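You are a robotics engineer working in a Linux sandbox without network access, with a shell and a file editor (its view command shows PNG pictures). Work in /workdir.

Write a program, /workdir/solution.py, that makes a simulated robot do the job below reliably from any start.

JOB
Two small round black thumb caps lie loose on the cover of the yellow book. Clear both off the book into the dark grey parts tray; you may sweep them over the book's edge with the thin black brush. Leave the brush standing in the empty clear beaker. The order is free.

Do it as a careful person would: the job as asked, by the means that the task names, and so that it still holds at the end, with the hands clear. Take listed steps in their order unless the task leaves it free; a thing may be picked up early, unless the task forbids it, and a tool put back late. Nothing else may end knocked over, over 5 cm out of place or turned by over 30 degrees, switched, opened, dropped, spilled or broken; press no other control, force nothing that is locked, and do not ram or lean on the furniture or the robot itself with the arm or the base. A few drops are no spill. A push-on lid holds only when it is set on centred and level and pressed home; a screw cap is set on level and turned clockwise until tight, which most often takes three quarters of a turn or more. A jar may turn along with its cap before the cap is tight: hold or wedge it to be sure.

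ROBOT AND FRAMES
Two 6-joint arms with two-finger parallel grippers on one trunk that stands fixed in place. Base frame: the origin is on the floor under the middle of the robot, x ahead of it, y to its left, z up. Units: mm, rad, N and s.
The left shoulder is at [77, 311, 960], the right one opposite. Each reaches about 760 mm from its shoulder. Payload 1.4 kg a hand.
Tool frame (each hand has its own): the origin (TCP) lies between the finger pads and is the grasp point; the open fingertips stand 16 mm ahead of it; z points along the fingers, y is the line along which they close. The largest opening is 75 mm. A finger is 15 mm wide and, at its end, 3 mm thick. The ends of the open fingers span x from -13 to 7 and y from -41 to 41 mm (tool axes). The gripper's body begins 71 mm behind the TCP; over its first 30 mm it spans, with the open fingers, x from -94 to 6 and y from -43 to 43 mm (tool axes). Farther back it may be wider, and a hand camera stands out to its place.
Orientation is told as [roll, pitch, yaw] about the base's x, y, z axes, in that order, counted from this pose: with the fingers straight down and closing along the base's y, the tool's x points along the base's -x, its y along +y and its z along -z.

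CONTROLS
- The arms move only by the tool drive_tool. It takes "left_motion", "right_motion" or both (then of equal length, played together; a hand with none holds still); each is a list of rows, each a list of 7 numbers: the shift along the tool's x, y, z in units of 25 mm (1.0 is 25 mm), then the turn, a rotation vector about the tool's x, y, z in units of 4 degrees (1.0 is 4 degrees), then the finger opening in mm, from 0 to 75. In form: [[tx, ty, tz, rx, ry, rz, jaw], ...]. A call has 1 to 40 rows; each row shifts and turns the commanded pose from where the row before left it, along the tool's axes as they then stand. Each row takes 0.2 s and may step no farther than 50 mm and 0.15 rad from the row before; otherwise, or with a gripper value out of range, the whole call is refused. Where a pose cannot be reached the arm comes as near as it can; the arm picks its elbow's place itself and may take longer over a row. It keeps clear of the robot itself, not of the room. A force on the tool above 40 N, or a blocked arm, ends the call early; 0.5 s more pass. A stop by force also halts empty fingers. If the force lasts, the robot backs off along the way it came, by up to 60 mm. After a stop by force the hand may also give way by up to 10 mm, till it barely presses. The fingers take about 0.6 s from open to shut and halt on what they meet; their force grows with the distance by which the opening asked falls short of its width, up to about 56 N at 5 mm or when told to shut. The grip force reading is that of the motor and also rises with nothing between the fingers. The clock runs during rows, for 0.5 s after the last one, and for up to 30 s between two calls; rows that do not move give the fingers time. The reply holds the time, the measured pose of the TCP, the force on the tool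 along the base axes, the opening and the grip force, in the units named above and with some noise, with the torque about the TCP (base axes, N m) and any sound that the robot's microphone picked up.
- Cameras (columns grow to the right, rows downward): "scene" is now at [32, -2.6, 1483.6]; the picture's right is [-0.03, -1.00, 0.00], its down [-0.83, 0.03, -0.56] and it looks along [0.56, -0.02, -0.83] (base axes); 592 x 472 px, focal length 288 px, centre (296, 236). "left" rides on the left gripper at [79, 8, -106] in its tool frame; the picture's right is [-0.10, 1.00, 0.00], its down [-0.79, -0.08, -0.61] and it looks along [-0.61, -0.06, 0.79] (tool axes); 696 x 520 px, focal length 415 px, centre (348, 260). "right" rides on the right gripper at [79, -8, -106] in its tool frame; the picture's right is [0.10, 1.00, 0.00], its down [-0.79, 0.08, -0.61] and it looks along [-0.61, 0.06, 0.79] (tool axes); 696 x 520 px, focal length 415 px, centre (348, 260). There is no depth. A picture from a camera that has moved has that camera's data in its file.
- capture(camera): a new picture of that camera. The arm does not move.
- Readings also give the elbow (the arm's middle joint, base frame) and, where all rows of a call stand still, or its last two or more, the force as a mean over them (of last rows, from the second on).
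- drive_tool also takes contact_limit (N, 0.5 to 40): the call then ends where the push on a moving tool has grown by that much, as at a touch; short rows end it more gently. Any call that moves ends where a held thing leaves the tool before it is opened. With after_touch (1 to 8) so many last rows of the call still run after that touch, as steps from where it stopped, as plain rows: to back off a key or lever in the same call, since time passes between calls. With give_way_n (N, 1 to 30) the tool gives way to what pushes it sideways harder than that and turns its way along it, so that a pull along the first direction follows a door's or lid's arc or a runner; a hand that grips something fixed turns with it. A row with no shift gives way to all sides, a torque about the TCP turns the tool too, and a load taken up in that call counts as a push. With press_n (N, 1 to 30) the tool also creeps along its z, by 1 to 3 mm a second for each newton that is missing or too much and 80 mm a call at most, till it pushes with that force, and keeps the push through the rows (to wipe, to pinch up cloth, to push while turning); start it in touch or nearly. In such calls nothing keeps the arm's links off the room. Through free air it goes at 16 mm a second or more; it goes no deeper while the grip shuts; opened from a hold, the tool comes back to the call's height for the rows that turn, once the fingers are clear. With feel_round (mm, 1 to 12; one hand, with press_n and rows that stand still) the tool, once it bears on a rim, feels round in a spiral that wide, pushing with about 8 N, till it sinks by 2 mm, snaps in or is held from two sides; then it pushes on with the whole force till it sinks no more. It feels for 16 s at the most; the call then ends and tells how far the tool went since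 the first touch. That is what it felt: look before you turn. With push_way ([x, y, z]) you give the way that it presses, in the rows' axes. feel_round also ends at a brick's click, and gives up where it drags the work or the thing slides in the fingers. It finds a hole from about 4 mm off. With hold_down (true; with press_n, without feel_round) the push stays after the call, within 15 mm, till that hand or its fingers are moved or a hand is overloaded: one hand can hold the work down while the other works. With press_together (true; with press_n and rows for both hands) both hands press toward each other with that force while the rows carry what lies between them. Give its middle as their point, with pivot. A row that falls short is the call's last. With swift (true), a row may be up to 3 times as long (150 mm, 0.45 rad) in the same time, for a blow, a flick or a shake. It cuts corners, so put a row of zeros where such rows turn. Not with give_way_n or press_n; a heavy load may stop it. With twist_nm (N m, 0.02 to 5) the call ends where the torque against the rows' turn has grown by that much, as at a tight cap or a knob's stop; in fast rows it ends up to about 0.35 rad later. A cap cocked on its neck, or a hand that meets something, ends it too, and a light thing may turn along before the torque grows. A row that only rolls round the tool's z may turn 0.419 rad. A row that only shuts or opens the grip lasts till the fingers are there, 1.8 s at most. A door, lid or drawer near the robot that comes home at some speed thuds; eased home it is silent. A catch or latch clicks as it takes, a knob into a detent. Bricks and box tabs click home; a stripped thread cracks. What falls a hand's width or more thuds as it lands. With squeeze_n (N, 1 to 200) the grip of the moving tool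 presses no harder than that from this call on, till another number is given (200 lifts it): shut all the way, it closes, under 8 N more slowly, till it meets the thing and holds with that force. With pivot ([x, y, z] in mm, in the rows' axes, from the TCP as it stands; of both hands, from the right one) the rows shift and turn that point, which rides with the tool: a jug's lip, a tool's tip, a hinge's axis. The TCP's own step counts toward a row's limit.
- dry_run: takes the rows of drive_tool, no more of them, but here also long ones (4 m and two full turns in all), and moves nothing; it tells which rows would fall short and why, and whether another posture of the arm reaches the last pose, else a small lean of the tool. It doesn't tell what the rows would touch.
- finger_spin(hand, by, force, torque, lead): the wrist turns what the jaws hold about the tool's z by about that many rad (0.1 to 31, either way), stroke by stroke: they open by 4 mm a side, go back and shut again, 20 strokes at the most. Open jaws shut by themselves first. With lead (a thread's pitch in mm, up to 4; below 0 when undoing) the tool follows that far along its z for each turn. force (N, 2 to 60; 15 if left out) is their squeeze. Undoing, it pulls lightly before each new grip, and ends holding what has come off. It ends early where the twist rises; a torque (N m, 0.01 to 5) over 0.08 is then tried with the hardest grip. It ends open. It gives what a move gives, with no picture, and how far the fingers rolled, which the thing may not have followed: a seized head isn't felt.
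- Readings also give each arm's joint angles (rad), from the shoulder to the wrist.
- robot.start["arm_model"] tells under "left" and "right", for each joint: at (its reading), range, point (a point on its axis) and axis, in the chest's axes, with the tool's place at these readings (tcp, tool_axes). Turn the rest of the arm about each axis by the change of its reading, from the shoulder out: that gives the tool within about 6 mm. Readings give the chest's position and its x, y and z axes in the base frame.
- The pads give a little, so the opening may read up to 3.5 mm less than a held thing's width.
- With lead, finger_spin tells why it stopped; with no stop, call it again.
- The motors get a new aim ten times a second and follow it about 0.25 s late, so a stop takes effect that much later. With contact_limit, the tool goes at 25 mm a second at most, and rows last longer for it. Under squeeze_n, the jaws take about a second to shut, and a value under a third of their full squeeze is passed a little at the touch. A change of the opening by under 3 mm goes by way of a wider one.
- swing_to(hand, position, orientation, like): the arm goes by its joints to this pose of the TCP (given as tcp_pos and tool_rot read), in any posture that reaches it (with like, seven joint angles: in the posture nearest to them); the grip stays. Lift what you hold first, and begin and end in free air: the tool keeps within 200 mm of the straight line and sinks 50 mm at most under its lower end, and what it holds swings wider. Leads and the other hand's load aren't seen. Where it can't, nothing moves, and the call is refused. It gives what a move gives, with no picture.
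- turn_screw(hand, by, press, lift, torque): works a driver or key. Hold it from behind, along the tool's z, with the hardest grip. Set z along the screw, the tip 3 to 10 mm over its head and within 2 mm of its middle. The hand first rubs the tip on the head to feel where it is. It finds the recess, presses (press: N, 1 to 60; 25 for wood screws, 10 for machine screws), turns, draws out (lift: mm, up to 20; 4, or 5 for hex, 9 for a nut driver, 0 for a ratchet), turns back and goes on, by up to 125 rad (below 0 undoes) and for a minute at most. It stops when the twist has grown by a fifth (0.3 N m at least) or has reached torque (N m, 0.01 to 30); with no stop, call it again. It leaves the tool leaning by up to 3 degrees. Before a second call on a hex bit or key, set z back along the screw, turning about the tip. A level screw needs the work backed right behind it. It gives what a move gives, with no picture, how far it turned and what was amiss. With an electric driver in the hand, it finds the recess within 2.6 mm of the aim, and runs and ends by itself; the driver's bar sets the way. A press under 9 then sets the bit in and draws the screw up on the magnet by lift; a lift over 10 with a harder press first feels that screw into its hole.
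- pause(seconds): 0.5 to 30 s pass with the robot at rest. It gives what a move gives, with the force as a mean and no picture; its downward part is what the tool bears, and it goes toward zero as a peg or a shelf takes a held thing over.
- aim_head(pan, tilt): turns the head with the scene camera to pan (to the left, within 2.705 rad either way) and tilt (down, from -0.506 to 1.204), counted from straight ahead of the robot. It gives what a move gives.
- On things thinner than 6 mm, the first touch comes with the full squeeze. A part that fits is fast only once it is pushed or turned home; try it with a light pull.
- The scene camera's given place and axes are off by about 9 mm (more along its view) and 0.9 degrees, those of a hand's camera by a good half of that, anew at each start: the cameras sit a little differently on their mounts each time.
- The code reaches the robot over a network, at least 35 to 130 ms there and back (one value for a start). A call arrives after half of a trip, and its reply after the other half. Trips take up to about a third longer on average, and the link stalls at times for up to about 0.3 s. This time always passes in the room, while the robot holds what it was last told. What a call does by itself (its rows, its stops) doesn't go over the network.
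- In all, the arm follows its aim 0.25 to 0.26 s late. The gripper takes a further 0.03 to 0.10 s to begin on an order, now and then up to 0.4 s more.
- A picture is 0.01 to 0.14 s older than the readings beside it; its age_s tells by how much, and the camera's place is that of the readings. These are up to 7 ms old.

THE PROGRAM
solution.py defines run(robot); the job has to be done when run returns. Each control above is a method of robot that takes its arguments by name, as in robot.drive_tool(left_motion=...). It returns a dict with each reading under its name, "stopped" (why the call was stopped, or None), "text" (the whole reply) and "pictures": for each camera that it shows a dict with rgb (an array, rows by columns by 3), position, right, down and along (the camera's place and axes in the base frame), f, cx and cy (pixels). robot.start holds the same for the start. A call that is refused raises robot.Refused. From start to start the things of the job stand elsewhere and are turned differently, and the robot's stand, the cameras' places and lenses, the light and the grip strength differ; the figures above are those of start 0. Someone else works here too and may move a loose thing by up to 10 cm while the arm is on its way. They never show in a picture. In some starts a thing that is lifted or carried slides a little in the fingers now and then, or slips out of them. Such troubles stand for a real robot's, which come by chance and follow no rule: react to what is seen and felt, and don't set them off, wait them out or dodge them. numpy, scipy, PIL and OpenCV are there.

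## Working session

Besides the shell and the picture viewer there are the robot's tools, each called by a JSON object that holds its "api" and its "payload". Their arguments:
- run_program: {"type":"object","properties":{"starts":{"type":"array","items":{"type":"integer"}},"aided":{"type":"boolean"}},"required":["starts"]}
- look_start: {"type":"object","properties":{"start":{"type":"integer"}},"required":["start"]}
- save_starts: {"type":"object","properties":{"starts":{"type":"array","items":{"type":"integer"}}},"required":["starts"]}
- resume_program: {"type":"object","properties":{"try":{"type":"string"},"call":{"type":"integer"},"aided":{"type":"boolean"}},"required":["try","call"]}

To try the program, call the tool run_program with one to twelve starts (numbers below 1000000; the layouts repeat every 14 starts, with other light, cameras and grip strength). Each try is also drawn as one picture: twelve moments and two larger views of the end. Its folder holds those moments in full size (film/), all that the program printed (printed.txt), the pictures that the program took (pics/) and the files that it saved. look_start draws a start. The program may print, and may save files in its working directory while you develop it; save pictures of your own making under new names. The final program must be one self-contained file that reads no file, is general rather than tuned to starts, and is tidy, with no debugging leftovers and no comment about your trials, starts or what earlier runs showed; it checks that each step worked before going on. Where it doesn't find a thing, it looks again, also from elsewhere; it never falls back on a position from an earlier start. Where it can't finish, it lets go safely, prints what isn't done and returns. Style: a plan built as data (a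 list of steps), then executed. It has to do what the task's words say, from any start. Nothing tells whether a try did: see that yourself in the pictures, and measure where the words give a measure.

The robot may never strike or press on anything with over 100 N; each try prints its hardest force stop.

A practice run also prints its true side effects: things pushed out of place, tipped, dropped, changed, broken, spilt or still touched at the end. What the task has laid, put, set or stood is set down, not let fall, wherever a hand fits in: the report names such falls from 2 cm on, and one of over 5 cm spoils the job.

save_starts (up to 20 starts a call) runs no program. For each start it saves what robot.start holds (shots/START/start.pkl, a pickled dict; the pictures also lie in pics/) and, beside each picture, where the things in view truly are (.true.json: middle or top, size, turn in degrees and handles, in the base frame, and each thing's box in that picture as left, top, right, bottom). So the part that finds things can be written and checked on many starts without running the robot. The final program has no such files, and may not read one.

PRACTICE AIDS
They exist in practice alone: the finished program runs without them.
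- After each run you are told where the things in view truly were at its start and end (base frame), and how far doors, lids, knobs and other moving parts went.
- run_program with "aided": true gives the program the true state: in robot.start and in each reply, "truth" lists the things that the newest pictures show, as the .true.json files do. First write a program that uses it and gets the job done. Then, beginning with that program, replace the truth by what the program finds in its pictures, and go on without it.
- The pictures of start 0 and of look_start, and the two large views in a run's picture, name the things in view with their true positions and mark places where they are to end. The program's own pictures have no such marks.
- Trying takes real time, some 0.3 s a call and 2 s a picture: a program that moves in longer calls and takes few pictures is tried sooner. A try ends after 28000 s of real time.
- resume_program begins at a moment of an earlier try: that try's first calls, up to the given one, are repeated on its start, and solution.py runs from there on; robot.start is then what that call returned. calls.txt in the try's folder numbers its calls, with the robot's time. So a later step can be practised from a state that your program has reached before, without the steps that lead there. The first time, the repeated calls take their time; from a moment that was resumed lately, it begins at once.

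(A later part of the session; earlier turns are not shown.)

```bash
cd /workdir && cat src/60_find.py
```

```text
# ---------------------------------------------------------------- finding the things

WORK_MIDDLE, WORK_EXTENT = np.array([610.0, 0.0, TABLE_Z]), (190, 460)


def table_gain(picture):
    """The colour gains that give the bare table its known colour."""
    spots = WORK_MIDDLE + np.column_stack(grid(*[range(-e, e, 8) for e in WORK_EXTENT], [0]))
    red, green, blue = colours = np.array([sample(channel, picture.project(spots))
                                           for channel in cv2.split(picture.rgb)])
    bare = (picture.shows(spots) & (red > 0.5) & (green > 0.6 * red) & (green < 0.87 * red)
            & (blue > 0.75 * green))
    return TABLE_COLOUR / np.median(colours[:, bare], axis=1) if bare.sum() > 100 else np.ones(3)


def find_mount_error(picture, tool, opening):
    """How far a hand camera sits from its given place, judged by the fingertips it shows."""
    tips = Look([(FINGERTIP + opening / 2 * Y) * [1, side, 1] for side in (-1, 1)])
    poses = [tool + step * unit(tool.p - picture.camera.p) for step in range(-20, 21, 4)]
    seen = picture.find(tips, poses, 14, doubt=np.r_[[20] * 3, [0.4 * DEG] * 3])
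    if seen.score < 0.45:
        raise Setback("a hand camera does not show its fingertips")
    return (tool.p - seen.pose.p) @ picture.camera.R


def set_down(picture, match, height):
    """A match's pose, moved along the line of sight until it rests level at a height."""
    rise, pose = match.look.height, match.upright
    return Pose(picture.at_height(pose.p + rise * Z, height + rise) - rise * Z, pose.R)


def resting_place(picture, layout, match):
    """The place nearest to a match, on its line of sight, where something holds it up."""
    levels = np.cumsum([layout.table, NOTEBOOK[2], TRAY_FLOOR, BOOK[2] - TRAY_FLOOR])
    places = [set_down(picture, match, level) for level in levels]
    return min(places, key=lambda place: (
        not layout.support(place.p, -10) - 1 < place.p[2] < layout.support(place.p, 10) + 1,
        np.linalg.norm(place.p - match.pose.p)))


def find_anywhere(picture, look, middle, extent):
    """The best match in an area for a thing that rests at the height of its middle."""
    tile = np.linalg.norm(middle - picture.camera.p) / 4
    counts = np.ceil(2 * np.array(extent) / tile)
    steps = [(np.arange(n) * 2 + 1 - n) * e / n for n, e in zip(counts, extent)]
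    poses = [Pose(middle + [x, y, 0], turn(Z, yaw)) for x, y, yaw in product(*steps, look.yaws)]
    return picture.find(look, poses, max(extent / counts), plane=(X, Y))


def find_near(picture, look, pose, reach, yaws=(0.0,)):
    """The best match for a thing within reach of a pose, turned by one of the yaws."""
    away = 0.05 * (pose.p + look.height * pose.R[:, 2] - picture.camera.p)
    count = round(reach / np.linalg.norm(away))
    poses = [Pose(pose.p + step * away, pose.R @ turn(Z, yaw))
             for step, yaw in product(range(-count, count + 1), yaws)]
    return picture.find(look, poses, reach)


def find_tray(picture, tray, reach):
    """The best match for the tray near its known pose; the book may hide a part of it."""
    picture = picture.masked(cv2.erode(picture.channels["not_yellow"], np.ones((9, 9))))
    return find_near(picture, TRAY_LOOK, tray, reach, np.array([-5, 0, 5]) * DEG)


def find_things(picture, layout, earlier):
    """Add to the layout what it lacks, as far as a picture of the whole table shows it.

    A fainter match will do for a thing that is still where the earlier layout has it.
    """
    def find(name, look, least_score, height, middle=WORK_MIDDLE, extent=WORK_EXTENT):
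        if not getattr(layout, name):
            match = find_anywhere(picture, look, np.r_[middle[:2], height], extent)
            pose, before = set_down(picture, match, height), getattr(earlier, name)
            unmoved = before and np.linalg.norm(pose.p - before.p) < 40
            if match.score > least_score * (0.65 if unmoved else 1):
                setattr(layout, name, pose)

    find("beaker", BEAKER_LOOK, 0.42, TABLE_Z)
    find("brush", BRUSH_LOOK, 0.66, TABLE_Z)
    find("book", BOOK_LOOK, 0.55, STACK_Z)
    if layout.book:
        find("tray", TRAY_LOOK, 0.6, STACK_Z, layout.book.p, (210, 210))
        for pose, look in ((layout.book, BOOK_LOOK), (layout.tray, TRAY_LOOK)):
            if pose:
                picture.cover(pose, look.parts, 1)
        find("notebook", NOTEBOOK_LOOK, 0.12, TABLE_Z, layout.book.p, (70, 70))
    if layout.brush:
        layout.brush = resting_place(picture, layout, Match(BRUSH_LOOK, layout.brush, 1))


def find_caps(picture, find, least_score):
    """One cap after another, however it lies; find gives the best match for a look."""
    for _ in range(5):
        match = find(CAP_LOOK)
        if match.score < 0.75:
            tumbled = best_of(map(find, CAP_LOOKS[1:]))
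            match = best_of([match, replace(tumbled, score=0.85 * tumbled.score)])
        if match.score < least_score:
            return
        picture.cover(match.pose, match.look.parts, round(1 + 2 / picture.pixel_size(match.pose.p)))
        yield match


def find_caps_in_tray(picture, tray):
    """The caps that stand out against the part of the tray's floor that is in view."""
    for height in (TRAY_FLOOR, TRAY[2]):
        inner = block(TRAY[0] - 8, TRAY[1] - 8, height, height, 6)
        picture = picture.masked(picture.silhouette(tray.outward(inner)))

    def find(look):
        return best_of(picture.search(look, tray @ Pose(TRAY_FLOOR * Z, turn(Z, yaw)), 44,
                                      (tray.R[:, 0], 0.66 * tray.R[:, 1])) for yaw in look.yaws)

    return [match.upright for match in islice(find_caps(picture, find, 0.24), 2)]


def find_loose_caps(picture, layout, widely):
    """The caps on the book, or also those on the table around it."""
    book = layout.book
    areas = [(book.p + BOOK[2] * Z, (110, 110))] + widely * [(book.p - 7 * Z, (230, 280))]

    def find(look):
        return best_of(find_anywhere(picture, look, *area) for area in areas)

    for match in find_caps(picture, find, 0.55):
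        place = resting_place(picture, layout, match)
        likely = outside_rectangle(book, BOOK, place.p) < 10 or match.score > 0.66
        if likely and abs(place.p[2] - match.pose.p[2]) < 22 and not layout.in_tray(place):
            yield place


def find_lying_brush(picture, brush):
    """The best match for the brush near its known pose, either way round and on any side."""
    yaws = np.add.outer([0, 180], [-6, -3, 0, 3, 6]).ravel() * DEG
    match = find_near(picture, BRUSH_LOOK, brush, 50, yaws)
    if match.score < 0.8:
        rolled = best_of(find_near(picture, look, brush, 50, yaws) for look in ROLLED_BRUSH_LOOKS)
        match = best_of([match, replace(rolled, score=0.93 * rolled.score)])
    return match


def brush_end(look, end, length):
    """The look of only so much of the brush, from its head's end (1) or its handle's (-1)."""
    limit = BRUSH[0] / 2 - length
    return replace(look, parts=[part + np.outer(np.maximum(limit - end * part[:, 0], 0), end * X)
                                for part in look.parts if max(end * part[:, 0]) > limit + 10])


def find_brush_under_hand(picture, look, brush, held):
    """The best match for the brush from just over it, where its far end may be out of view."""
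    if brush_tip(held)[1][0] > 0:
        look = brush_end(look, -np.sign(held.p @ held.R[:, 0]), 65)
    return find_near(picture, look, brush, 25, np.arange(-6, 7, 3) * DEG)


def find_held_brush(picture, look, tool, held):
    """The best match for the free part of a held brush, which may have swivelled."""
    poses = [tool @ swivelled(held, angle * DEG) for angle in range(-40, 41, 4)]
    reach = 40 + picture.wobble * np.linalg.norm(tool.p - picture.camera.p)
    look = brush_end(replace(STICK_LOOK, parts=look.parts), np.sign(held.p @ held.R[:, 0]), 104)
    picture.single_out_slim(tool.p)
    return picture.find(look, poses, reach, doubt=np.r_[[20] * 3, [5 * DEG] * 3])


def find_standing_brush(picture, beaker):
    """The best match for the brush's shaft, leaning from the beaker's floor to its rim."""
    poses = []
    for towards, lean in product(FULL_TURN[::2], np.arange(2, 35, 4) * DEG):
        axes = turn(Z, towards) @ turn(Y, lean)
        out = BEAKER_RADIUS - 5 - (BEAKER_HEIGHT - BEAKER_FLOOR) * np.tan(lean)
        poses.append(beaker @ Pose(turn(Z, towards) @ [out, 0, BEAKER_FLOOR], axes))
    picture.single_out_slim(beaker.p)
    return picture.find(STICK_LOOK, poses, 5)


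def find_brush_miss(pictures, look, tool, held, beaker):
    """How far a held brush's tip is off its aim at the beaker, and how far it has swivelled."""
    tip, way = brush_tip(held)
    swing = tool.R @ np.cross(Y, way)
    shifts = list(np.diag([0.17, 0.17, 0.28, 0])[:3])     # what no picture shows stays as it is
    swivels = [(0.3, 0)]
    for picture in pictures:
        brush = find_held_brush(picture, look, tool, held)
        seen = brush.pose @ held.inverse() @ Pose(tip)
        drift = seen.p - (tool @ Pose(tip)).p
        rim = find_near(picture, BEAKER_LOOK, beaker + picture.across(seen.p) @ drift, 50)
        if brush.score > 0.53 and rim.score > 0.34:
            miss = drift - picture.across(rim.pose.p + BEAKER_HEIGHT * Z) @ (rim.upright.p - beaker.p)
            sight = unit(seen.p - picture.camera.p)
            aside = unit(np.cross(sight, seen.R @ way))
            shifts += [np.r_[axis, axis @ miss] for axis in (aside, 0.5 * np.cross(sight, aside))]
            swivels.append((aside @ swing, -aside @ tool.R @ way))
    if len(swivels) == 1:
        return None
    return least_squares(np.array(shifts)), least_squares(np.array(swivels)).item()


def least_squares(equations):
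    """The best solution of linear equations, each a row with its right side last."""
    return np.linalg.pinv(equations[:, :-1]) @ equations[:, -1]
```

```bash
cd /workdir && cat src/70_job.py; cat dev/wrap.py; cat dev/x_test.py; cat mkdev
```

```text
# ---------------------------------------------------------------- the robot at its job

PARK = {hand: Pose(np.array([280.0, 450 * side, 1000]), tool_axes(0, 0.3))
        for hand, side in SIDE.items()}
LIFT = 26.0                                     # how far a thing is raised from where it lay
CLEAR_HEIGHT = TABLE_Z + BEAKER_HEIGHT + 15     # over all things of the job
OTHER = {"left": "right", "right": "left"}
# Ways to see the table: the head's pan and tilt, or a hand and the y that it looks at.
OVERVIEWS = [("scene", (-0.1, 0.45)), ("scene", (0.3, 0.55)), ("scene", (-0.45, 0.55)),
             ("scene", (0.0, 0.85)), ("right", -180), ("left", 100)]


class Camera:
    """Takes pictures, put right for its colour cast and for how it sits on its mount."""

    def __init__(self, robot, name, arm=None):
        self.robot, self.name, self.arm = robot, name, arm
        self.gain, self.mount_error = np.full(3, 1 / 128), np.zeros(3)
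        self.calibrated = False

    def picture(self):
        shot = self.robot.capture(camera=self.name)["pictures"][self.name]
        picture = Picture(shot, self.gain, self.mount_error)
        if self.arm and self.calibrated:
            picture.wobble = 3.5 * DEG
            picture.cover(self.arm.pose, hand_shape(self.arm.width))
        return picture

    def calibrate(self):
        picture = self.picture()
        if self.arm:
            self.mount_error += find_mount_error(picture, self.arm.pose, self.arm.width)
        self.gain *= table_gain(picture)
        self.calibrated = True


class Job:
    """The robot with what it knows of the table, and the actions and checks of the plan."""

    def __init__(self, robot):
        self.robot = robot
        self.arms = {hand: Arm(robot, hand) for hand in SIDE}
        self.cameras = {name: Camera(robot, name, self.arms.get(name)) for name in (*SIDE, "scene")}
        self.layout = Layout()
        self.surveyed = False       # whether the layout can be trusted
        self.grip = None            # how the thing in hand was taken
        self.held = None            # its pose in tool axes
        self.brush_look = BRUSH_LOOK
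        self.setbacks = 0

    # ---- looking

    def park(self, hand):
        arm = self.arms[hand]
        if not self.parked(hand):
            arm.travel(PARK[hand], self.layout)
        if arm.opening < 75:
            arm.set_fingers(75)

    def parked(self, hand):
        return np.linalg.norm(self.arms[hand].pose.p - PARK[hand].p) < 25

    def park_both(self):
        for hand in SIDE:
            self.park(hand)

    def hands_clear(self):
        return all(map(self.parked, SIDE))

    def calibrate_cameras(self):
        self.robot.aim_head(pan=0.0, tilt=0.8)
        for camera in self.cameras.values():
            if not camera.calibrated:
                if camera.arm and self.setbacks:
                    camera.arm.travel(Pose(PARK[camera.name].p + [30, 0, 30],
                                           tool_axes(0, 0.3 + 0.1 * self.setbacks)), self.layout)
                camera.calibrate()

    def cameras_calibrated(self):
        return all(camera.calibrated for camera in self.cameras.values())

    def aim_hand(self, hand, target, distance, tilt, heading=None):
        """Bring an open hand's camera to bear on a target."""
        arm, other = self.arms[hand], self.arms[OTHER[hand]]
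        arm.travel(viewpoint(self.layout, hand, other, target, distance, tilt, heading), self.layout)
        if arm.opening < 75:
            arm.set_fingers(75)

    def survey(self, *names):
        """Find the things afresh, looking from more places until the named ones are found."""
        self.park_both()
        layout = Layout(beaker_filled=self.layout.beaker_filled)
        for count in range(len(OVERVIEWS)):
            camera, aim = OVERVIEWS[(self.setbacks % 4 + count) % len(OVERVIEWS)]
            if camera == "scene":
                self.robot.aim_head(pan=aim[0], tilt=aim[1])
            else:
                self.aim_hand(camera, WORK_MIDDLE + aim * Y, 470, 0)
            find_things(self.cameras[camera].picture(), layout, self.layout)
            self.park_both()
            if all(getattr(layout, name) for name in names):
                break
        self.layout, self.surveyed = layout, True

    def require(self, *names):
        for name in names:
            if not getattr(self.layout, name):
                raise Setback(f"no {name} in sight")

    # ---- holding

    def grasp(self, grip, widths, squeeze, shape):
        """Shut the fingers on a thing whose points are given in its own frame, and lift it."""
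        arm = self.arms[grip.hand]
        arm.set_fingers(0, squeeze_n=squeeze)
        if not widths[0] < arm.width < widths[1]:
            arm.set_fingers(arm.width + 25)
            raise Setback("the fingers missed")
        held = arm.pose.inverse() @ grip.thing
        held.p[1] = 0
        arm.load = np.array([swivelled(held, angle * DEG).outward(shape) for angle in (0, -25, 25)])
        self.grip, self.held = replace(grip, tool=arm.pose), held
        arm.lift_off(LIFT, self.layout)

    def release(self, retreat=STANDOFF * Z):
        arm = self.arms[self.grip.hand]
        arm.load, self.grip = NO_LOAD, None
        arm.set_fingers(max(arm.width + 12, CAP_RELEASE))
        arm.slide(arm.pose + retreat)

    def put_back(self):
        """Set the thing in hand down where it was taken from."""
        arm, tool = self.arms[self.grip.hand], self.grip.tool
        if arm.width > EMPTY_WIDTH:
            self.park(OTHER[arm.hand])
            if self.layout.clearance(arm.pose.outward(arm.load[0])) < 0:
                arm.rise(CLEAR_HEIGHT)
            arm.travel(tool + LIFT * Z, self.layout, GENTLE, ample=20)
            arm.settle(tool + 6 * Z, 3)
            arm.slide(tool, SLOW)
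        self.release()

    def put_down(self):
        """Set the thing in hand down on whatever is under it."""
        arm = self.arms[self.grip.hand]
        try:
            if arm.width > EMPTY_WIDTH:
                arm.touch_down(arm.pose, 300)
        finally:
            self.release()

    def recover(self):
        """After a setback: empty the hands safely, draw them back and doubt what was seen."""
        self.setbacks, self.surveyed = self.setbacks + 1, False
        for empty_hand in [self.put_back] * 3 + [self.put_down] * 2:
            try:
                if self.grip:
                    empty_hand()
                for arm in self.arms.values():
                    arm.rise(CLEAR_HEIGHT)
                return self.park_both()
            except Setback as setback:
                print(f"While drawing back: {setback}")

    # ---- the caps

    def caps_in_tray(self):
        """Look for both caps, from more places if need be; tell whether they are in the tray."""
        if not self.surveyed:
            self.survey("book", "tray", "beaker")
        self.require("book", "tray")
        layout, caps = self.layout, []
        first = "left" if self.parked("right") else "right"
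        for hand, distance in ((first, 320), (OTHER[first], 320), (OTHER[first], 450), (first, 450)):
            self.park(OTHER[hand])
            self.aim_hand(hand, (layout.book.p + layout.tray.p) / 2, distance, 0)
            picture = self.cameras[hand].picture()
            tray = find_tray(picture, layout.tray, distance / 6)
            if tray.score < 0.45:
                raise Setback("the tray is not where it was")
            picture.camera = layout.tray @ tray.pose.inverse() @ picture.camera
            seen = find_caps_in_tray(picture, layout.tray)
            for cap in seen:
                picture.cover(cap, CAP_LOOK.parts)
            seen += islice(find_loose_caps(picture, layout, distance > 400), 2 - len(seen))
            caps = max(caps, seen, key=len)
            if len(caps) == 2:
                break
        layout.caps = caps
        return sum(map(layout.in_tray, caps)) == 2

    def take_cap(self):
        """Close in on a loose cap, measuring it anew on the way down, and lift it."""
        loose = [cap for cap in self.layout.caps if not self.layout.in_tray(cap)]
        if not loose:
            raise Setback("a thumb cap is not in sight")
        grip = easiest(grip for cap in loose for grip in cap_grips(self.layout, cap))
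        if not grip:
            raise Setback("no hand can take a cap to the tray")
        arm, camera, cap = self.arms[grip.hand], self.cameras[grip.hand], grip.thing
        self.park(OTHER[grip.hand])
        arm.opening = CAP_OPENING
        arm.travel(cap_standoff(grip.tool), self.layout)
        self.layout.caps = [other for other in self.layout.caps if other is not cap]

        picture = camera.picture()
        nearby = 1 + sum(np.linalg.norm(other.p - cap.p) < 80 for other in self.layout.caps)
        matches = find_caps(picture, lambda look: find_near(picture, look, cap, 45, look.yaws), 0.52)
        seen = min(islice(matches, nearby), key=lambda match: np.linalg.norm(match.pose.p - cap.p),
                   default=None)
        if not seen or np.linalg.norm((seen.pose.p - cap.p) * [1, 1, 1.6]) > 45:
            raise Setback("the cap is not where it was")
        self.layout = self.layout.shifted(seen.upright.p - cap.p)
        tips = (CAP_TIP_HEIGHT if seen.look is CAP_LOOK else 5) * Z
        tool = fingertips_at(seen.upright.p + tips, grip.tool.R)
        for height in (22, 0, 0):
            arm.settle(tool + height * Z, 3 if height else 1.5)
            seen = find_near(camera.picture(), seen.look, seen.pose, 8)
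            if seen.score < 0.33:
                raise Setback("the cap is not where it was")
            tool = fingertips_at(seen.upright.p + tips, tool.R)
            if np.linalg.norm(arm.pose.inward(tool.p) * [1, 0.6, 1]) < 2.7:
                break
        self.grasp(replace(grip, thing=seen.upright), (12, 29), 25, lathed((CAP_RADIUS, 0)))

    def set_cap_in_tray(self):
        """Carry the cap low over the tray, measure the tray from there and set the cap down."""
        hand, foot, tilt = self.grip.hand, self.held.p, np.arccos(-self.grip.tool.R[2, 2])
        arm = self.arms[hand]
        place, _ = cap_place(self.layout, hand, foot, tilt)
        arm.travel(tray_lookout(self.layout, hand, place), self.layout, GENTLE, ample=10)
        picture = self.cameras[hand].picture()
        picture.cover(arm.pose @ self.held, CAP_LOOK.parts, 16)
        tray = find_tray(picture, self.layout.tray, 45)
        if tray.score < 0.34:
            raise Setback("the tray is not where it was")
        self.layout = replace(self.layout.shifted(tray.upright.p - self.layout.tray.p),
                              tray=tray.upright)
        place, cost = cap_place(self.layout, hand, foot, tilt)
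        if not np.isfinite(cost):
            raise Setback("no place in the tray can be reached")
        arm.slide(place + STANDOFF * Z)
        arm.settle(place + 10 * Z, 2.5)
        arm.slide(place, SLOW)
        self.release()

    # ---- the brush

    def brush_in_beaker(self):
        """Tell whether two cameras see the brush standing in the beaker."""
        self.survey("beaker")
        self.require("beaker")
        layout, witnesses = self.layout, 0
        for camera in ("scene", "right", "left"):
            if camera in SIDE:
                self.park(OTHER[camera])
                self.aim_hand(camera, layout.beaker.p + 50 * Z, 350, 0)
            picture = self.cameras[camera].picture()
            rim = find_near(picture, BEAKER_LOOK, layout.beaker, 50)
            witnesses += rim.score > 0.2 and find_standing_brush(picture, rim.pose).score > 0.42
            if witnesses == 2 or layout.brush and not (witnesses or layout.beaker_filled):
                break
        layout.beaker_filled = witnesses > 0
        return witnesses == 2

    def nudge_brush(self):
        """Turn the brush on the table by pushing one end aside with shut fingers."""
        nudge = easiest(brush_nudges(self.layout))
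        if not nudge:
            raise Setback("no hand reaches the brush")
        arm = self.arms[nudge.hand]
        self.park(OTHER[nudge.hand])
        arm.opening = 0
        arm.travel(nudge.tool + STANDOFF * Z, self.layout)
        arm.settle(nudge.tool + 20 * Z, 3)
        arm.touch_down(nudge.tool, 35)
        arm.slide(arm.pose + nudge.push - 2 * Z, SLOW)

    def take_brush(self):
        """Find the brush's ends, pinch it near one of them off the table, and lift it."""
        if not (self.layout.brush and self.layout.tray):
            self.survey("beaker", "brush", "tray")
        self.require("beaker", "brush")
        brush = self.layout.brush
        hand = "left" if brush.p[1] > 100 else "right"
        across = brush.R[:, 1] * np.sign(brush.R[:, 1] @ (brush.p - shoulder(hand)))
        self.park(OTHER[hand])
        self.aim_hand(hand, brush.p, 290, 0, bearing(across))
        seen = find_lying_brush(self.cameras[hand].picture(), brush)
        if seen.score < 0.62:
            raise Setback("the brush is not where it was")
        self.brush_look = seen.look
        self.layout = replace(self.layout, brush=Pose(brush.p, seen.upright.R), beaker_filled=False)
        grip = easiest(brush_grips(self.layout))
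        if not grip:
            self.nudge_brush()
            raise Setback("the brush lay awkwardly and had to be turned first")
        arm = self.arms[grip.hand]
        self.park(OTHER[grip.hand])
        arm.opening = BRUSH_OPENING
        arm.travel(grip.tool + BRUSH_STANDOFF * Z, self.layout)

        picture, held = self.cameras[grip.hand].picture(), grip.tool.inverse() @ grip.thing
        seen = find_brush_under_hand(picture, seen.look, grip.thing + (seen.pose.p - brush.p) / 2, held)
        if seen.score < 0.35:
            raise Setback("the brush is not where it was")
        felt = set_down(picture, seen, brush.p[2])
        arm.slide(felt @ held.inverse() + 40 * Z)
        for height in (20, 10):
            arm.settle(felt @ held.inverse() + height * Z, 3)
            arm.touch_down(felt @ held.inverse(), 35)
            felt = set_down(picture, seen, arm.pose.outward(finger_points(0))[:, 2].min())
            if np.linalg.norm((felt @ held.inverse()).p - arm.pose.p) < 7:
                break
        self.layout = replace(self.layout.shifted(felt.p - brush.p), brush=None)
        self.grasp(replace(grip, thing=felt), (3.5, 19), 200, np.vstack(self.brush_look.parts))

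    def sight_brush(self, arm):
        """By the head and the free hand: how far the brush is off the beaker, and has swivelled."""
        pictures = [self.cameras[camera].picture() for camera in ("scene", OTHER[arm.hand])]
        return find_brush_miss(pictures, self.brush_look, arm.pose, self.held, self.layout.beaker)

    def line_up_brush(self, arm):
        """Hold the brush upright over the beaker, by sight; give the tool's pose with it inside."""
        over = None
        for _ in range(6):
            if not over:
                over, inside, cost = brush_place(self.layout, arm.hand, self.held)
                if not np.isfinite(cost):
                    raise Setback("the beaker cannot be reached")
                arm.travel(over, self.layout, GENTLE)
                self.aim_hand(OTHER[arm.hand], self.layout.beaker.p, 450, 0, SIDE[arm.hand] * 60 * DEG)
            arm.settle(over, 3)
            sighting = self.sight_brush(arm)
            if not sighting:
                raise Setback("the brush is not seen over the beaker")
            miss, swivel = sighting
            if abs(swivel) > 10 * DEG:
                self.held, over = swivelled(self.held, swivel), None
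                continue
            self.layout.beaker, over, inside = self.layout.beaker - miss, over - miss, inside - miss
            if not np.isfinite(strain(arm.hand, over, inside)):
                over = None
            elif np.linalg.norm(miss) < 8:
                return inside
        raise Setback("the brush does not line up with the beaker")

    def stand_brush_in_beaker(self):
        """Lower the brush into the beaker, see that it is in there and let it go."""
        arm = self.arms[self.grip.hand]
        inside = self.line_up_brush(arm)
        self.layout.beaker_filled = True
        arm.settle(inside + 14 * Z, 3)
        sighting = self.sight_brush(arm)
        if sighting and np.linalg.norm(sighting[0][:2]) > BEAKER_RADIUS:
            raise Setback("the brush went down beside the beaker")
        arm.slide(inside, SLOW)
        self.release(60 * Z - 30 * inside.R[:, 2])


# ---------------------------------------------------------------- the plan

@dataclass
class Step:
    """Something that is to hold, how to tell, and the actions that bring it nearer."""
    goal: str
    holds: Callable
    actions: list
    attempts: int


PLAN = [
    Step("cameras calibrated", Job.cameras_calibrated, [Job.park_both, Job.calibrate_cameras], 4),
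    Step("both thumb caps in the tray", Job.caps_in_tray, [Job.take_cap, Job.set_cap_in_tray], 8),
    Step("brush standing in the beaker", Job.brush_in_beaker,
         [Job.take_brush, Job.stand_brush_in_beaker], 6),
    Step("both thumb caps in the tray", Job.caps_in_tray, [Job.take_cap, Job.set_cap_in_tray], 3),
    Step("hands clear", Job.hands_clear, [Job.park_both], 3),
]


def carry_out(job, step):
    """Act until the step's goal is seen to hold or its attempts are used up."""
    for attempts_left in range(step.attempts, -1, -1):
        try:
            if step.holds(job):
                return True
            for action in step.actions if attempts_left else []:
                action(job)
        except Setback as setback:
            print(f"Setback on the way to '{step.goal}': {setback}")
            job.recover()
    return False


def run(robot):
    job = Job(robot)
    outcome = {step.goal: carry_out(job, step) for step in PLAN}
    for goal, done in outcome.items():
        print(f"{'Done' if done else 'NOT done'}: {goal}")


# ======== development wrapper
import sys as _sys, pickle as _pickle, time as _time, traceback as _tb
np.set_printoptions(precision=1, suppress=True, linewidth=170)
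_OUT = []
def _p(*a): _OUT.append(' '.join(map(str, a)))
_print0 = print
def print(*a): _print0(*a); _p(*a)
_LOG = []; _JOB = []; _T = [0.0]; _EV = []
def _lookname(look):
    for k, v in globals().items():
        if v is look and k.endswith('LOOK'): return k
        if isinstance(v, list) and k.endswith('LOOKS'):
            for i, w in enumerate(v):
                if w is look: return f'{k}[{i}]'
    return None
def _plain(L): return {k: ((v.p.copy(), v.R.copy()) if isinstance(v, Pose) else [(c.p.copy(), c.R.copy()) for c in v] if isinstance(v, list) else v) for k, v in vars(L).items()}
class _Robot:
    def __init__(s, r): s.r = r; s.start = r.start; s.Refused = r.Refused; s.last = None; s.n = 0
    def __getattr__(s, name):
        f = getattr(s.r, name)
        def g(**k):
            out = f(**k); s.last = out; s.n += 1; _T[0] = out.get('time_s', _T[0])
            if name == 'drive_tool':
                h = 'left' if 'left_motion' in k else 'right'
                _EV.append(dict(n=s.n, t=_T[0], hand=h, rows=len(k[h + '_motion']), pos=out[h + '_tcp_pos'], force=out[h + '_force'], width=out[h + '_width'], text=out['text'],
                                where=[f.name for f in _tb.extract_stack() if f.name not in ('g', 'w')][-6:]))
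                for ln in out['text'].split('\n'):
                    if 'sound' in ln.lower() or 'heard' in ln.lower(): _p('      SOUND', s.n, ln)
            return out
        return g
_pic0 = Camera.picture
def _pic(self):
    P = _pic0(self); c = self.robot.last; job = _JOB[0]
    names = [f.name for f in _tb.extract_stack()]
    tag = [n for n in names if n in vars(Job) and n not in ('look', 'watch')][-1]
    P.entry = dict(tag=tag, cam=self.name, pic=c['pictures'][self.name], truth=c.get('truth'), gain=self.gain.copy(), mount=self.mount_error.copy(), calibrated=self.calibrated,
                   arms={h: (a.pose.p, a.pose.R, a.width) for h, a in job.arms.items()}, finds=[], layout=_plain(job.layout), call=self.robot.n, t=_T[0],
                   grip=job.grip and (job.grip.hand, (job.grip.tool.p, job.grip.tool.R), ((job.grip.tool @ job.held).p, (job.grip.tool @ job.held).R)))
    _LOG.append(P.entry); _p(f'   pic {len(_LOG) - 1} {tag} {self.name} call {self.robot.n}')
    return P
Camera.picture = _pic
_find0 = Picture.find
def _find(self, look, *a, **k):
    t = _time.process_time(); m = _find0(self, look, *a, **k); n = _lookname(look)
    if hasattr(self, 'entry'): self.entry['finds'].append((n, m.pose.p, m.pose.R, float(m.score), self.camera.p.copy()))
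    _p(f'      {n} {m.score:.2f} {m.pose.p} {bearing(m.pose.R[:, 0]) / DEG:.0f} ({_time.process_time() - t:.1f}s)')
    return m
Picture.find = _find
_fit0 = find_caps_in_tray
def find_caps_in_tray(P, tray):
    r = _fit0(P, tray)
    for c in r: _p(f'      IN 1.00 {c.p} 0 (0s)')
    return r
def _trace(name):
    f = getattr(Job, name)
    def w(self, *a, **k):
        _p(f'[{_T[0]:.0f}s #{self.robot.n}] {name}')
        r = f(self, *a, **k)
        if name == 'grasp': _p('   width', self.arms[self.grip.hand].width, self.grip.hand, 'tool', self.grip.tool.p, 'tilt %.0f' % (np.arccos(-self.grip.tool.R[2, 2]) / DEG), 'cost %.1f' % self.grip.cost)
        if r is not None: _p('   ->', (r[0], round(r[1] / DEG)) if name == 'sight_brush' else r)
        return r
    setattr(Job, name, w)
    for s in PLAN:
        s.actions = [w if x is f else x for x in s.actions]
        if s.holds is f: s.holds = w
for _n in vars(Job).copy():
    if _n not in ('__init__', 'park', 'parked', 'park_both', 'aim_hand', 'require', 'line_up_brush', 'cameras_calibrated', 'hands_clear') and callable(getattr(Job, _n)) and not _n.startswith('__'): _trace(_n)
_init0 = Job.__init__
def _init(self, robot): _init0(self, robot); _JOB[:] = [self]
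Job.__init__ = _init
_run0 = run
def run(robot):
    try: _run0(_Robot(robot))
    finally:
        open('trace.txt', 'w').write('\n'.join(_OUT) + '\n')
        _pickle.dump(_LOG, open('log.pkl', 'wb')); _pickle.dump(_EV, open('ev.pkl', 'wb'))

_F = dict(nudge=1, cap=1, brush=1)
_bg0 = brush_grips
def brush_grips(layout):
    if _F['nudge']:
        _F['nudge'] = 0
        return iter(())
    return _bg0(layout)
_travel0 = Arm.travel
def _travel(self, goal, layout, *a, **k):
    names = [f.name for f in _tb.extract_stack()]
    rng = np.random.default_rng(int(abs(self.robot.start['left_tcp_pos'][0] * 1000 + self.robot.start['right_tcp_pos'][1] * 10)))
    if 'set_cap_in_tray' in names and _F['cap']:
        _F['cap'] = 0
        _travel0(self, goal + np.r_[rng.uniform(-60, -20), rng.uniform(-30, 0), 10], layout, *a, **k)
        self.set_fingers(30); self.set_fingers(0)
    if names[-2] == 'line_up_brush' and _F['brush']:
        _F['brush'] = 0
        _travel0(self, goal + np.r_[-85, rng.uniform(-40, 0), 0], layout, *a, **k)
        self.set_fingers(30); self.set_fingers(0)
    return _travel0(self, goal, layout, *a, **k)
Arm.travel = _travel
#!/bin/sh
cd /workdir && ./mk && cat src/*.py dev/wrap.py $1 > solution.py && python3 -c "import ast;ast.parse(open('solution.py').read())"
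```

```bash
cd /workdir && cat src/*.py > solution.py && python3 -c "import solution" && ./py dev/tr.py 45 | tail -90
```

```text
12 #36 take_cap r <488,-33,750 646,124,785> c.92(484,-23,760)
13 #38 take_cap r <488,-33,750 646,124,785> c.82(488,-26,759)
14 #41 take_cap r <488,-33,750 646,124,785> c.83(487,-27,758)
   width 17.0 right tool [482.3 -30.6 784.1] tilt 44 cost 1.3
15 #45 set_cap_in r <588,-60,815^4 646,124,785> T.44(633,24,778)
   [108s #48] release
16 #53 caps_in_tr r <649,20,764 646,124,785> T.76(639,34,776) IN1.00(649,16,780) c.86(653,125,794)
17 #56 take_cap l <649,20,764 646,124,785> c.94(648,116,799)
18 #58 take_cap l <649,20,764 646,124,785> c.95(647,118,798)
19 #61 take_cap l <649,20,764 646,124,785> c.92(646,120,796)
   width 16.7 left tool [640.3 120.3 823. ] tilt 36 cost 0.9
20 #65 set_cap_in l <649,20,764 594,36,814^4> T.57(632,13,778)
   [147s #68] release
21 #73 caps_in_tr l <649,20,764 612,20,764> T.74(638,10,780) IN1.00(614,8,780) IN1.00(650,9,780)
   -> True
22 #76 survey s <> G.44(672,-122,740) b.91(523,-234,727) Bk.90 T.80(635,13,748) N.26
23 #77 brush_in_b s <517,-214,758^0> G.46(672,-122,740) st.07(693,-120,726)
24 #79 take_brush r <517,-214,758^0> b.91(524,-216,752)
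   Setback on the way to 'brush standing in the beaker': the brush lay awkwardly and had to be turned first
   [195s #85] recover
25 #90 survey s <> G.54(672,-107,730) b.87(546,-188,730) Bk.89 T.76(630,23,748) N.27
26 #91 brush_in_b s <547,-181,758^0> G.49(670,-107,733) st.11(689,-117,737)
27 #93 take_brush r <547,-181,758^0> b.92(554,-182,753)
28 #95 take_brush r <547,-181,758^0> b.85(548,-172,762)
   width 12.7 right tool [ 517.9 -137.8  771.8] tilt 46 cost 1.8
   SOUND 107 heard: thud
   Setback on the way to 'brush standing in the beaker': the held thing slipped out
   [254s #108] recover
   [254s #108] put_back
   [254s #108] release
29 #114 survey s <> G.60(660,-118,750) b.65(630,-215,746) Bk.87 T.78(636,16,747) N.24
30 #115 brush_in_b s <631,-206,756^98> G.57(660,-118,748) st.11(687,-138,732)
31 #117 brush_in_b r <631,-206,756^98> G.53(664,-100,770) st.17(653,-86,777)
32 #120 brush_in_b l <631,-206,756^98> G.63(667,-128,772) st.18(669,-138,774)
33 #123 survey s <> G.52(646,-114,762) b.65(646,-221,726) Bk.87 T.78(637,16,747) N.25
34 #125 survey r <> b.76(651,-210,760)
35 #128 take_brush r <631,-206,756^98> b.73(642,-201,752) rb0.94(641,-207,753) rb1.68(648,-194,746) rb2.87(644,-202,746)
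   Setback on the way to 'brush standing in the beaker': the brush lay awkwardly and had to be turned first
   [341s #133] recover
36 #138 survey s <> G.51(651,-113,754) b.66(620,-214,746) Bk.90 T.82(619,18,763) N.30
37 #139 brush_in_b s <627,-209,756^90> G.58(679,-117,726) st.15(710,-140,705)
38 #141 brush_in_b r <627,-209,756^90> G.53(668,-100,768) st.19(663,-82,771)
39 #144 brush_in_b l <627,-209,756^90> G.51(668,-129,775) st.16(690,-113,775)
40 #147 survey s <> G.57(668,-114,737) b.66(634,-219,729) Bk.90 T.82(632,18,744) N.30
41 #149 take_brush r <627,-209,756^90> b.71(637,-206,752) rb0.86(635,-212,754) rb1.72(640,-201,749) rb2.74(637,-207,744)
42 #151 take_brush r <627,-209,756^90> rb0.82(627,-203,764)
   width 4.6 right tool [ 591.5 -175.8  773. ] tilt 46 cost 4.6
43 #165 sight_brus s <644,-90,956^106>
44 #166 sight_brus l <644,-90,956^106> f.67(671,-92,916) G.56(676,-116,729) f.53(646,-95,982) G.55(677,-126,777)
   -> (array([ 7.9, 39.6, 11.9]), 18)
45 #172 sight_brus s <660,-122,948^76>
46 #173 sight_brus l <660,-122,948^76> f.22(690,-111,934) G.14(697,-161,726) f.86(667,-133,981) G.35(673,-114,783)
   -> (array([ 7.2, -2. ,  7.8]), -2)
47 #176 sight_brus s <653,-119,938^76>
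48 #177 sight_brus l <653,-119,938^76> f.36(683,-102,925) G.07(716,-116,729) f.85(658,-125,971) G.33(675,-116,783)
   Setback on the way to 'brush standing in the beaker': the brush is not seen over the beaker
   [471s #177] recover
   [471s #177] put_back
   [506s #186] release
49 #193 survey s <> G.37(672,-122,739) b.73(657,-220,725) Bk.89 T.79(637,13,746) N.26
50 #194 brush_in_b s <640,-203,756^98> G.43(668,-121,743) st.09(701,-149,726)
51 #196 take_brush r <640,-203,756^98> b.63(669,-146,712) rb0.70(656,-183,733) rb1.66(658,-176,728) rb2.68(652,-187,734)
52 #198 take_brush r <640,-203,756^98> rb0.72(646,-202,761)
   Setback on the way to 'brush standing in the beaker': the fingers missed
   [566s #213] recover
53 #218 survey s <> G.59(653,-106,750) b.75(661,-196,726) Bk.89 T.78(633,23,744) N.27
54 #219 brush_in_b s <651,-191,756^90> G.64(653,-105,750) st.14(674,-124,753)
55 #221 take_brush r <651,-191,756^90> b.68(661,-189,757) rb0.79(658,-194,758) rb1.67(663,-187,756) rb2.77(655,-197,760)
56 #223 take_brush r <651,-191,756^90> rb0.79(653,-184,764)
   width 4.9 right tool [ 620.  -157.2  773.2] tilt 51 cost 9.8
57 #245 sight_brus s <639,-110,958^107>
58 #246 sight_brus l <639,-110,958^107> f.49(665,-112,920) G.50(671,-110,737) f.60(635,-106,982) G.46(685,-126,776)
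   -> (array([ -9. , -13.6,   7.6]), -5)
59 #248 sight_brus s <649,-100,945^106>
60 #249 sight_brus l <649,-100,945^106> f.59(665,-103,909) G.49(658,-107,748) f.68(650,-104,971) G.40(685,-126,776)
   -> (array([-3.4, -0.3,  1.7]), -3)
61 #251 sight_brus s <666,-98,841^106>
62 #252 sight_brus l <666,-98,841^106> f.65(667,-97,821) G.20(705,-107,700) f.78(666,-102,865) G.43(681,-124,778)
   -> (array([ 1.6, -4.3,  2.8]), -5)
   [658s #253] release
63 #260 survey s <> G.40(664,-107,741) b.49(828,-379,731) Bk.89 T.77(632,23,745) N.27
64 #261 brush_in_b s <655,-97,818^114> G.40(676,-108,730) st.71(643,-104,786)
65 #263 brush_in_b r <655,-97,818^114> G.45(677,-98,768) st.45(666,-115,800)
   -> True
66 #265 caps_in_tr r <649,20,764 612,20,764> T.69(636,35,774) IN1.00(598,13,764) IN1.00(635,13,764)
   -> True
   Done: cameras calibrated
   Done: both thumb caps in the tray
   Done: brush standing in the beaker
   Done: hands clear
```

{"api": "run_program", "payload": {"starts": [100,101,102,103]}}

```text
start 100: the program ran to its end; ended at 223 s after 97 calls; force stops 0; side effects: none; picture: runs/018_start100/film.png
truly, at the start (base frame, mm): thumb cap middle [622.0, 102.0, 794.0], turned 179.0 degrees; grey parts tray top [680.0, 26.0, 764.0], turned 0.0 degrees; thumb cap middle [593.0, 148.0, 794.0], turned -34.0 degrees; antistatic brush middle [671.0, -112.0, 758.0], turned 174.0 degrees; beaker top [618.0, -259.0, 754.0], turned -180.0 degrees; lab beaker middle [620.0, -259.0, 797.0], turned -180.0 degrees; paperback middle [634.0, 124.0, 774.0], turned 170.0 degrees; notebook middle [650.0, 100.0, 756.0], turned 0.0 degrees; parts tray middle [680.0, 26.0, 771.0], turned 0.0 degrees
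truly, at the end (base frame, mm): thumb cap middle [678.0, 22.0, 773.0], turned -164.0 degrees; grey parts tray top [681.0, 26.0, 764.0], turned 0.0 degrees; thumb cap middle [650.0, 38.0, 773.0], turned -23.0 degrees; antistatic brush middle [609.0, -277.0, 815.0], turned -121.0 degrees; beaker top [618.0, -259.0, 754.0], turned -179.0 degrees; lab beaker middle [620.0, -259.0, 797.0], turned -179.0 degrees
truly, parts that move: thumb stick turns from 0 (shut) to 20 (open) degrees: -0 at the start, -0 to -0 on the way, -0 at the end; ribbon cable turns from 0 (shut) to 50 (open) degrees: 0.1 at the start, 0.1 to 0.1 on the way, 0.1 at the end; thumb stick turns from 0 (shut) to 20 (open) degrees: -0 at the start, -0 to -0 on the way, -0 at the end; ribbon loop turns from 0 (shut) to 50 (open) degrees: -0 at the start, -0 to -0 on the way, -0 at the end; flex contact pad turns from 0 (shut) to 50 (open) degrees: 1.5 at the start, 1.5 to 1.5 on the way, 1.5 at the end; flex tail turns from 0 (shut) to 50 (open) degrees: -0 at the start, -0 to -0 on the way, -0 at the end; flex cable turns from 0 (shut) to 50 (open) degrees: -0 at the start, -0 to -0 on the way, -0 at the end; swivel cap turns from 0 (shut) to 360 (open) degrees: -0 at the start, -0 to -0 on the way, -0 at the end
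Done: cameras calibrated
Done: both thumb caps in the tray
Done: brush standing in the beaker
Done: hands clear

start 101: the program ran to its end; ended at 578 s after 211 calls; force stops 0; side effects: none; picture: runs/018_start101/film.png
truly, at the start (base frame, mm): thumb cap middle [601.0, 156.0, 794.0], turned 17.0 degrees; grey parts tray top [630.0, 26.0, 764.0], turned 0.0 degrees; thumb cap middle [646.0, 124.0, 794.0], turned -85.0 degrees; antistatic brush middle [517.0, -214.0, 758.0], turned 140.0 degrees; beaker top [667.0, -104.0, 754.0], turned -87.0 degrees; lab beaker middle [667.0, -102.0, 797.0], turned -87.0 degrees; parts tray middle [630.0, 26.0, 771.0], turned 0.0 degrees; paperback middle [584.0, 124.0, 774.0], turned 169.0 degrees; notebook middle [600.0, 100.0, 756.0], turned 0.0 degrees
truly, at the end (base frame, mm): thumb cap middle [542.0, 119.0, 794.0], turned 23.0 degrees; grey parts tray top [630.0, 26.0, 764.0], turned 0.0 degrees; thumb cap middle [647.0, 119.0, 794.0], turned -84.0 degrees; antistatic brush middle [659.0, -99.0, 817.0], turned 153.0 degrees; beaker top [662.0, -100.0, 754.0], turned -87.0 degrees
truly, parts that move: thumb stick turns from 0 (shut) to 20 (open) degrees: -0 at the start, -0 to -0 on the way, -0 at the end; thumb stick turns from 0 (shut) to 20 (open) degrees: -0 at the start, -0 to -0 on the way, -0 at the end; flex contact pad turns from 0 (shut) to 50 (open) degrees: 1.5 at the start, 1.5 to 1.5 on the way, 1.5 at the end; ribbon cable turns from 0 (shut) to 50 (open) degrees: 0.1 at the start, 0.1 to 0.1 on the way, 0.1 at the end; ribbon loop turns from 0 (shut) to 50 (open) degrees: -0 at the start, -0 to -0 on the way, -0 at the end; flex tail turns from 0 (shut) to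 50 (open) degrees: -0 at the start, -0 to -0 on the way, -0 at the end; flex cable turns from 0 (shut) to 50 (open) degrees: -0 at the start, -0 to -0 on the way, -0 at the end; tweezer leg turns from 0 (shut) to 4 (open) degrees: -0 at the start, -0 to -0 on the way, -0 at the end
Setback on the way to 'both thumb caps in the tray': the tray is not where it was
Setback on the way to 'both thumb caps in the tray': the tray is not where it was
Setback on the way to 'both thumb caps in the tray': the cap is not where it was
Setback on the way to 'both thumb caps in the tray': the cap is not where it was
Setback on the way to 'both thumb caps in the tray': the cap is not where it was
Setback on the way to 'both thumb caps in the tray': the cap is not where it was
Setback on the way to 'both thumb caps in the tray': the cap is not where it was
Setback on the way to 'both thumb caps in the tray': the cap is not where it was
Setback on the way to 'brush standing in the beaker': the brush is not where it was
Setback on the way to 'brush standing in the beaker': the brush is not where it was
Setback on the way to 'both thumb caps in the tray': the cap is not where it was
Setback on the way to 'both thumb caps in the tray': the cap is not where it was
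Setback on the way to 'both thumb caps in the tray': the cap is not where it was
Done: cameras calibrated
NOT done: both thumb caps in the tray
Done: brush standing in the beaker
Done: hands clear

start 102: the program ran to its end; ended at 240 s after 103 calls; force stops 0; side effects: none; picture: runs/018_start102/film.png
truly, at the start (base frame, mm): thumb cap middle [573.0, 99.0, 794.0], turned 46.0 degrees; grey parts tray top [630.0, -24.0, 764.0], turned 0.0 degrees; thumb cap middle [636.0, 122.0, 794.0], turned 41.0 degrees; antistatic brush middle [479.0, -120.0, 758.0], turned 84.0 degrees; beaker top [665.0, -174.0, 754.0], turned -12.0 degrees; paperback middle [584.0, 74.0, 774.0], turned 167.0 degrees; parts tray middle [630.0, -24.0, 771.0], turned 0.0 degrees; lab beaker middle [663.0, -174.0, 797.0], turned -12.0 degrees; notebook middle [600.0, 50.0, 756.0], turned 0.0 degrees
truly, at the end (base frame, mm): thumb cap middle [657.0, -24.0, 773.0], turned 34.0 degrees; grey parts tray top [631.0, -23.0, 764.0], turned 0.0 degrees; thumb cap middle [606.0, -24.0, 773.0], turned 62.0 degrees; antistatic brush middle [668.0, -176.0, 817.0], turned -16.0 degrees; beaker top [665.0, -174.0, 754.0], turned -12.0 degrees
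truly, parts that move: thumb stick turns from 0 (shut) to 20 (open) degrees: -0 at the start, -0 to -0 on the way, -0 at the end; ribbon cable turns from 0 (shut) to 50 (open) degrees: 0.1 at the start, 0.1 to 0.1 on the way, 0.1 at the end; thumb stick turns from 0 (shut) to 20 (open) degrees: -0 at the start, -0 to -0 on the way, -0 at the end; ribbon loop turns from 0 (shut) to 50 (open) degrees: -0 at the start, -0 to -0 on the way, -0 at the end; flex contact pad turns from 0 (shut) to 50 (open) degrees: 1.5 at the start, 1.5 to 1.5 on the way, 1.5 at the end; thumb stick turns from 0 (shut) to 20 (open) degrees: -0 at the start, -0 to -0 on the way, -0 at the end; tweezer leg turns from 0 (shut) to 4 (open) degrees: -0 at the start, -0 to -0 on the way, -0 at the end; flex tail turns from 0 (shut) to 50 (open) degrees: -0 at the start, -0 to -0 on the way, -0 at the end
Setback on the way to 'both thumb caps in the tray': the cap is not where it was
Done: cameras calibrated
Done: both thumb caps in the tray
Done: brush standing in the beaker
Done: hands clear

start 103: the program ran to its end; ended at 208 s after 95 calls; force stops 0; side effects: none; picture: runs/018_start103/film.png
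truly, at the start (base frame, mm): thumb cap middle [514.0, 191.0, 794.0], turned -167.0 degrees; grey parts tray top [630.0, 76.0, 764.0], turned 0.0 degrees; thumb cap middle [626.0, 211.0, 794.0], turned 39.0 degrees; antistatic brush middle [598.0, -94.0, 758.0], turned -105.0 degrees; beaker top [704.0, -253.0, 754.0], turned 179.0 degrees; parts tray middle [630.0, 76.0, 771.0], turned 0.0 degrees; paperback middle [584.0, 174.0, 774.0], turned 168.0 degrees
truly, at the end (base frame, mm): thumb cap middle [644.0, 66.0, 773.0], turned -175.0 degrees; grey parts tray top [630.0, 76.0, 764.0], turned 0.0 degrees; thumb cap middle [605.0, 80.0, 773.0], turned 18.0 degrees; antistatic brush middle [687.0, -261.0, 815.0], turned -168.0 degrees; beaker top [704.0, -253.0, 754.0], turned 179.0 degrees
truly, parts that move: thumb stick turns from 0 (shut) to 20 (open) degrees: -0 at the start, -0 to -0 on the way, -0 at the end; thumb stick turns from 0 (shut) to 20 (open) degrees: -0 at the start, -0 to -0 on the way, -0 at the end; tweezer leg turns from 0 (shut) to 4 (open) degrees: -0 at the start, -0 to -0 on the way, -0 at the end; ribbon cable turns from 0 (shut) to 50 (open) degrees: 0.1 at the start, 0.1 to 0.1 on the way, 0.1 at the end; ribbon loop turns from 0 (shut) to 50 (open) degrees: -0 at the start, -0 to -0 on the way, -0 at the end; flex contact pad turns from 0 (shut) to 50 (open) degrees: 1.5 at the start, 1.5 to 1.5 on the way, 1.5 at the end; flex tail turns from 0 (shut) to 50 (open) degrees: -0 at the start, -0 to -0 on the way, -0 at the end; swivel cap turns from 0 (shut) to 360 (open) degrees: -0 at the start, -0 to -0 on the way, -0 at the end
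Done: cameras calibrated
Done: both thumb caps in the tray
Done: brush standing in the beaker
Done: hands clear
```

```bash
cd /workdir && ./mkdev && ls runs/018_start101/ runs/018_start101/pics | head -80
```

```text
runs/018_start101/:
calls.txt
film
film.png
pics
printed.txt
solution.py

runs/018_start101/pics:
000_left.json
000_left.png
000_right.json
000_right.png
000_scene.json
000_scene.png
003_left.json
003_left.png
004_right.json
004_right.png
005_scene.json
005_scene.png
007_scene.json
007_scene.png
010_left.json
010_left.png
012_left.json
012_left.png
015_left.json
015_left.png
019_left.json
019_left.png
025_left.json
025_left.png
038_scene.json
038_scene.png
041_left.json
041_left.png
043_left.json
043_left.png
046_left.json
046_left.png
048_left.json
048_left.png
054_left.json
054_left.png
059_left.json
059_left.png
071_scene.json
071_scene.png
074_left.json
074_left.png
078_right.json
078_right.png
084_scene.json
084_scene.png
087_left.json
087_left.png
091_right.json
091_right.png
097_scene.json
097_scene.png
100_left.json
100_left.png
104_right.json
104_right.png
109_scene.json
109_scene.png
111_left.json
111_left.png
115_right.json
115_right.png
121_scene.json
121_scene.png
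123_left.json
123_left.png
127_right.json
127_right.png
133_scene.json
133_scene.png
135_left.json
```

{"api": "run_program", "payload": {"starts": [101], "aided": true}}

```text
start 101: the program ran to its end; ended at 528 s after 189 calls; force stops 0; side effects: none; picture: runs/019_start101/film.png
truly, at the start (base frame, mm): thumb cap middle [601.0, 156.0, 794.0], turned 17.0 degrees; grey parts tray top [630.0, 26.0, 764.0], turned 0.0 degrees; thumb cap middle [646.0, 124.0, 794.0], turned -85.0 degrees; antistatic brush middle [517.0, -214.0, 758.0], turned 140.0 degrees; beaker top [667.0, -104.0, 754.0], turned -87.0 degrees; lab beaker middle [667.0, -102.0, 797.0], turned -87.0 degrees; parts tray middle [630.0, 26.0, 771.0], turned 0.0 degrees; paperback middle [584.0, 124.0, 774.0], turned 169.0 degrees; notebook middle [600.0, 100.0, 756.0], turned 0.0 degrees
truly, at the end (base frame, mm): thumb cap middle [601.0, 156.0, 794.0], turned 17.0 degrees; grey parts tray top [630.0, 26.0, 764.0], turned 0.0 degrees; thumb cap middle [575.0, 101.0, 794.0], turned -93.0 degrees; antistatic brush middle [667.0, -96.0, 817.0], turned 59.0 degrees; beaker top [665.0, -99.0, 754.0], turned -87.0 degrees
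truly, parts that move: thumb stick turns from 0 (shut) to 20 (open) degrees: -0 at the start, -0 to -0 on the way, -0 at the end; thumb stick turns from 0 (shut) to 20 (open) degrees: -0 at the start, -0 to -0 on the way, -0 at the end; flex contact pad turns from 0 (shut) to 50 (open) degrees: 1.5 at the start, 1.5 to 1.5 on the way, 1.5 at the end; ribbon cable turns from 0 (shut) to 50 (open) degrees: 0.1 at the start, 0.1 to 0.1 on the way, 0.1 at the end; ribbon loop turns from 0 (shut) to 50 (open) degrees: -0 at the start, -0 to -0 on the way, -0 at the end; flex tail turns from 0 (shut) to 50 (open) degrees: -0 at the start, -0 to -0 on the way, -0 at the end; tweezer leg turns from 0 (shut) to 4 (open) degrees: -0 at the start, -0 to -0 on the way, -0 at the end; swivel cap turns from 0 (shut) to 360 (open) degrees: -0 at the start, -0 to -0 on the way, -0 at the end
Setback on the way to 'both thumb caps in the tray': the cap is not where it was
Setback on the way to 'both thumb caps in the tray': the cap is not where it was
Setback on the way to 'both thumb caps in the tray': the cap is not where it was
Setback on the way to 'both thumb caps in the tray': the cap is not where it was
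Setback on the way to 'both thumb caps in the tray': the cap is not where it was
Setback on the way to 'both thumb caps in the tray': the cap is not where it was
Setback on the way to 'both thumb caps in the tray': the cap is not where it was
Setback on the way to 'both thumb caps in the tray': the cap is not where it was
Setback on the way to 'brush standing in the beaker': the brush is not where it was
Setback on the way to 'brush standing in the beaker': the brush is not where it was
Setback on the way to 'both thumb caps in the tray': the cap is not where it was
Setback on the way to 'both thumb caps in the tray': the cap is not where it was
Setback on the way to 'both thumb caps in the tray': the cap is not where it was
Done: cameras calibrated
NOT done: both thumb caps in the tray
Done: brush standing in the beaker
Done: hands clear
```

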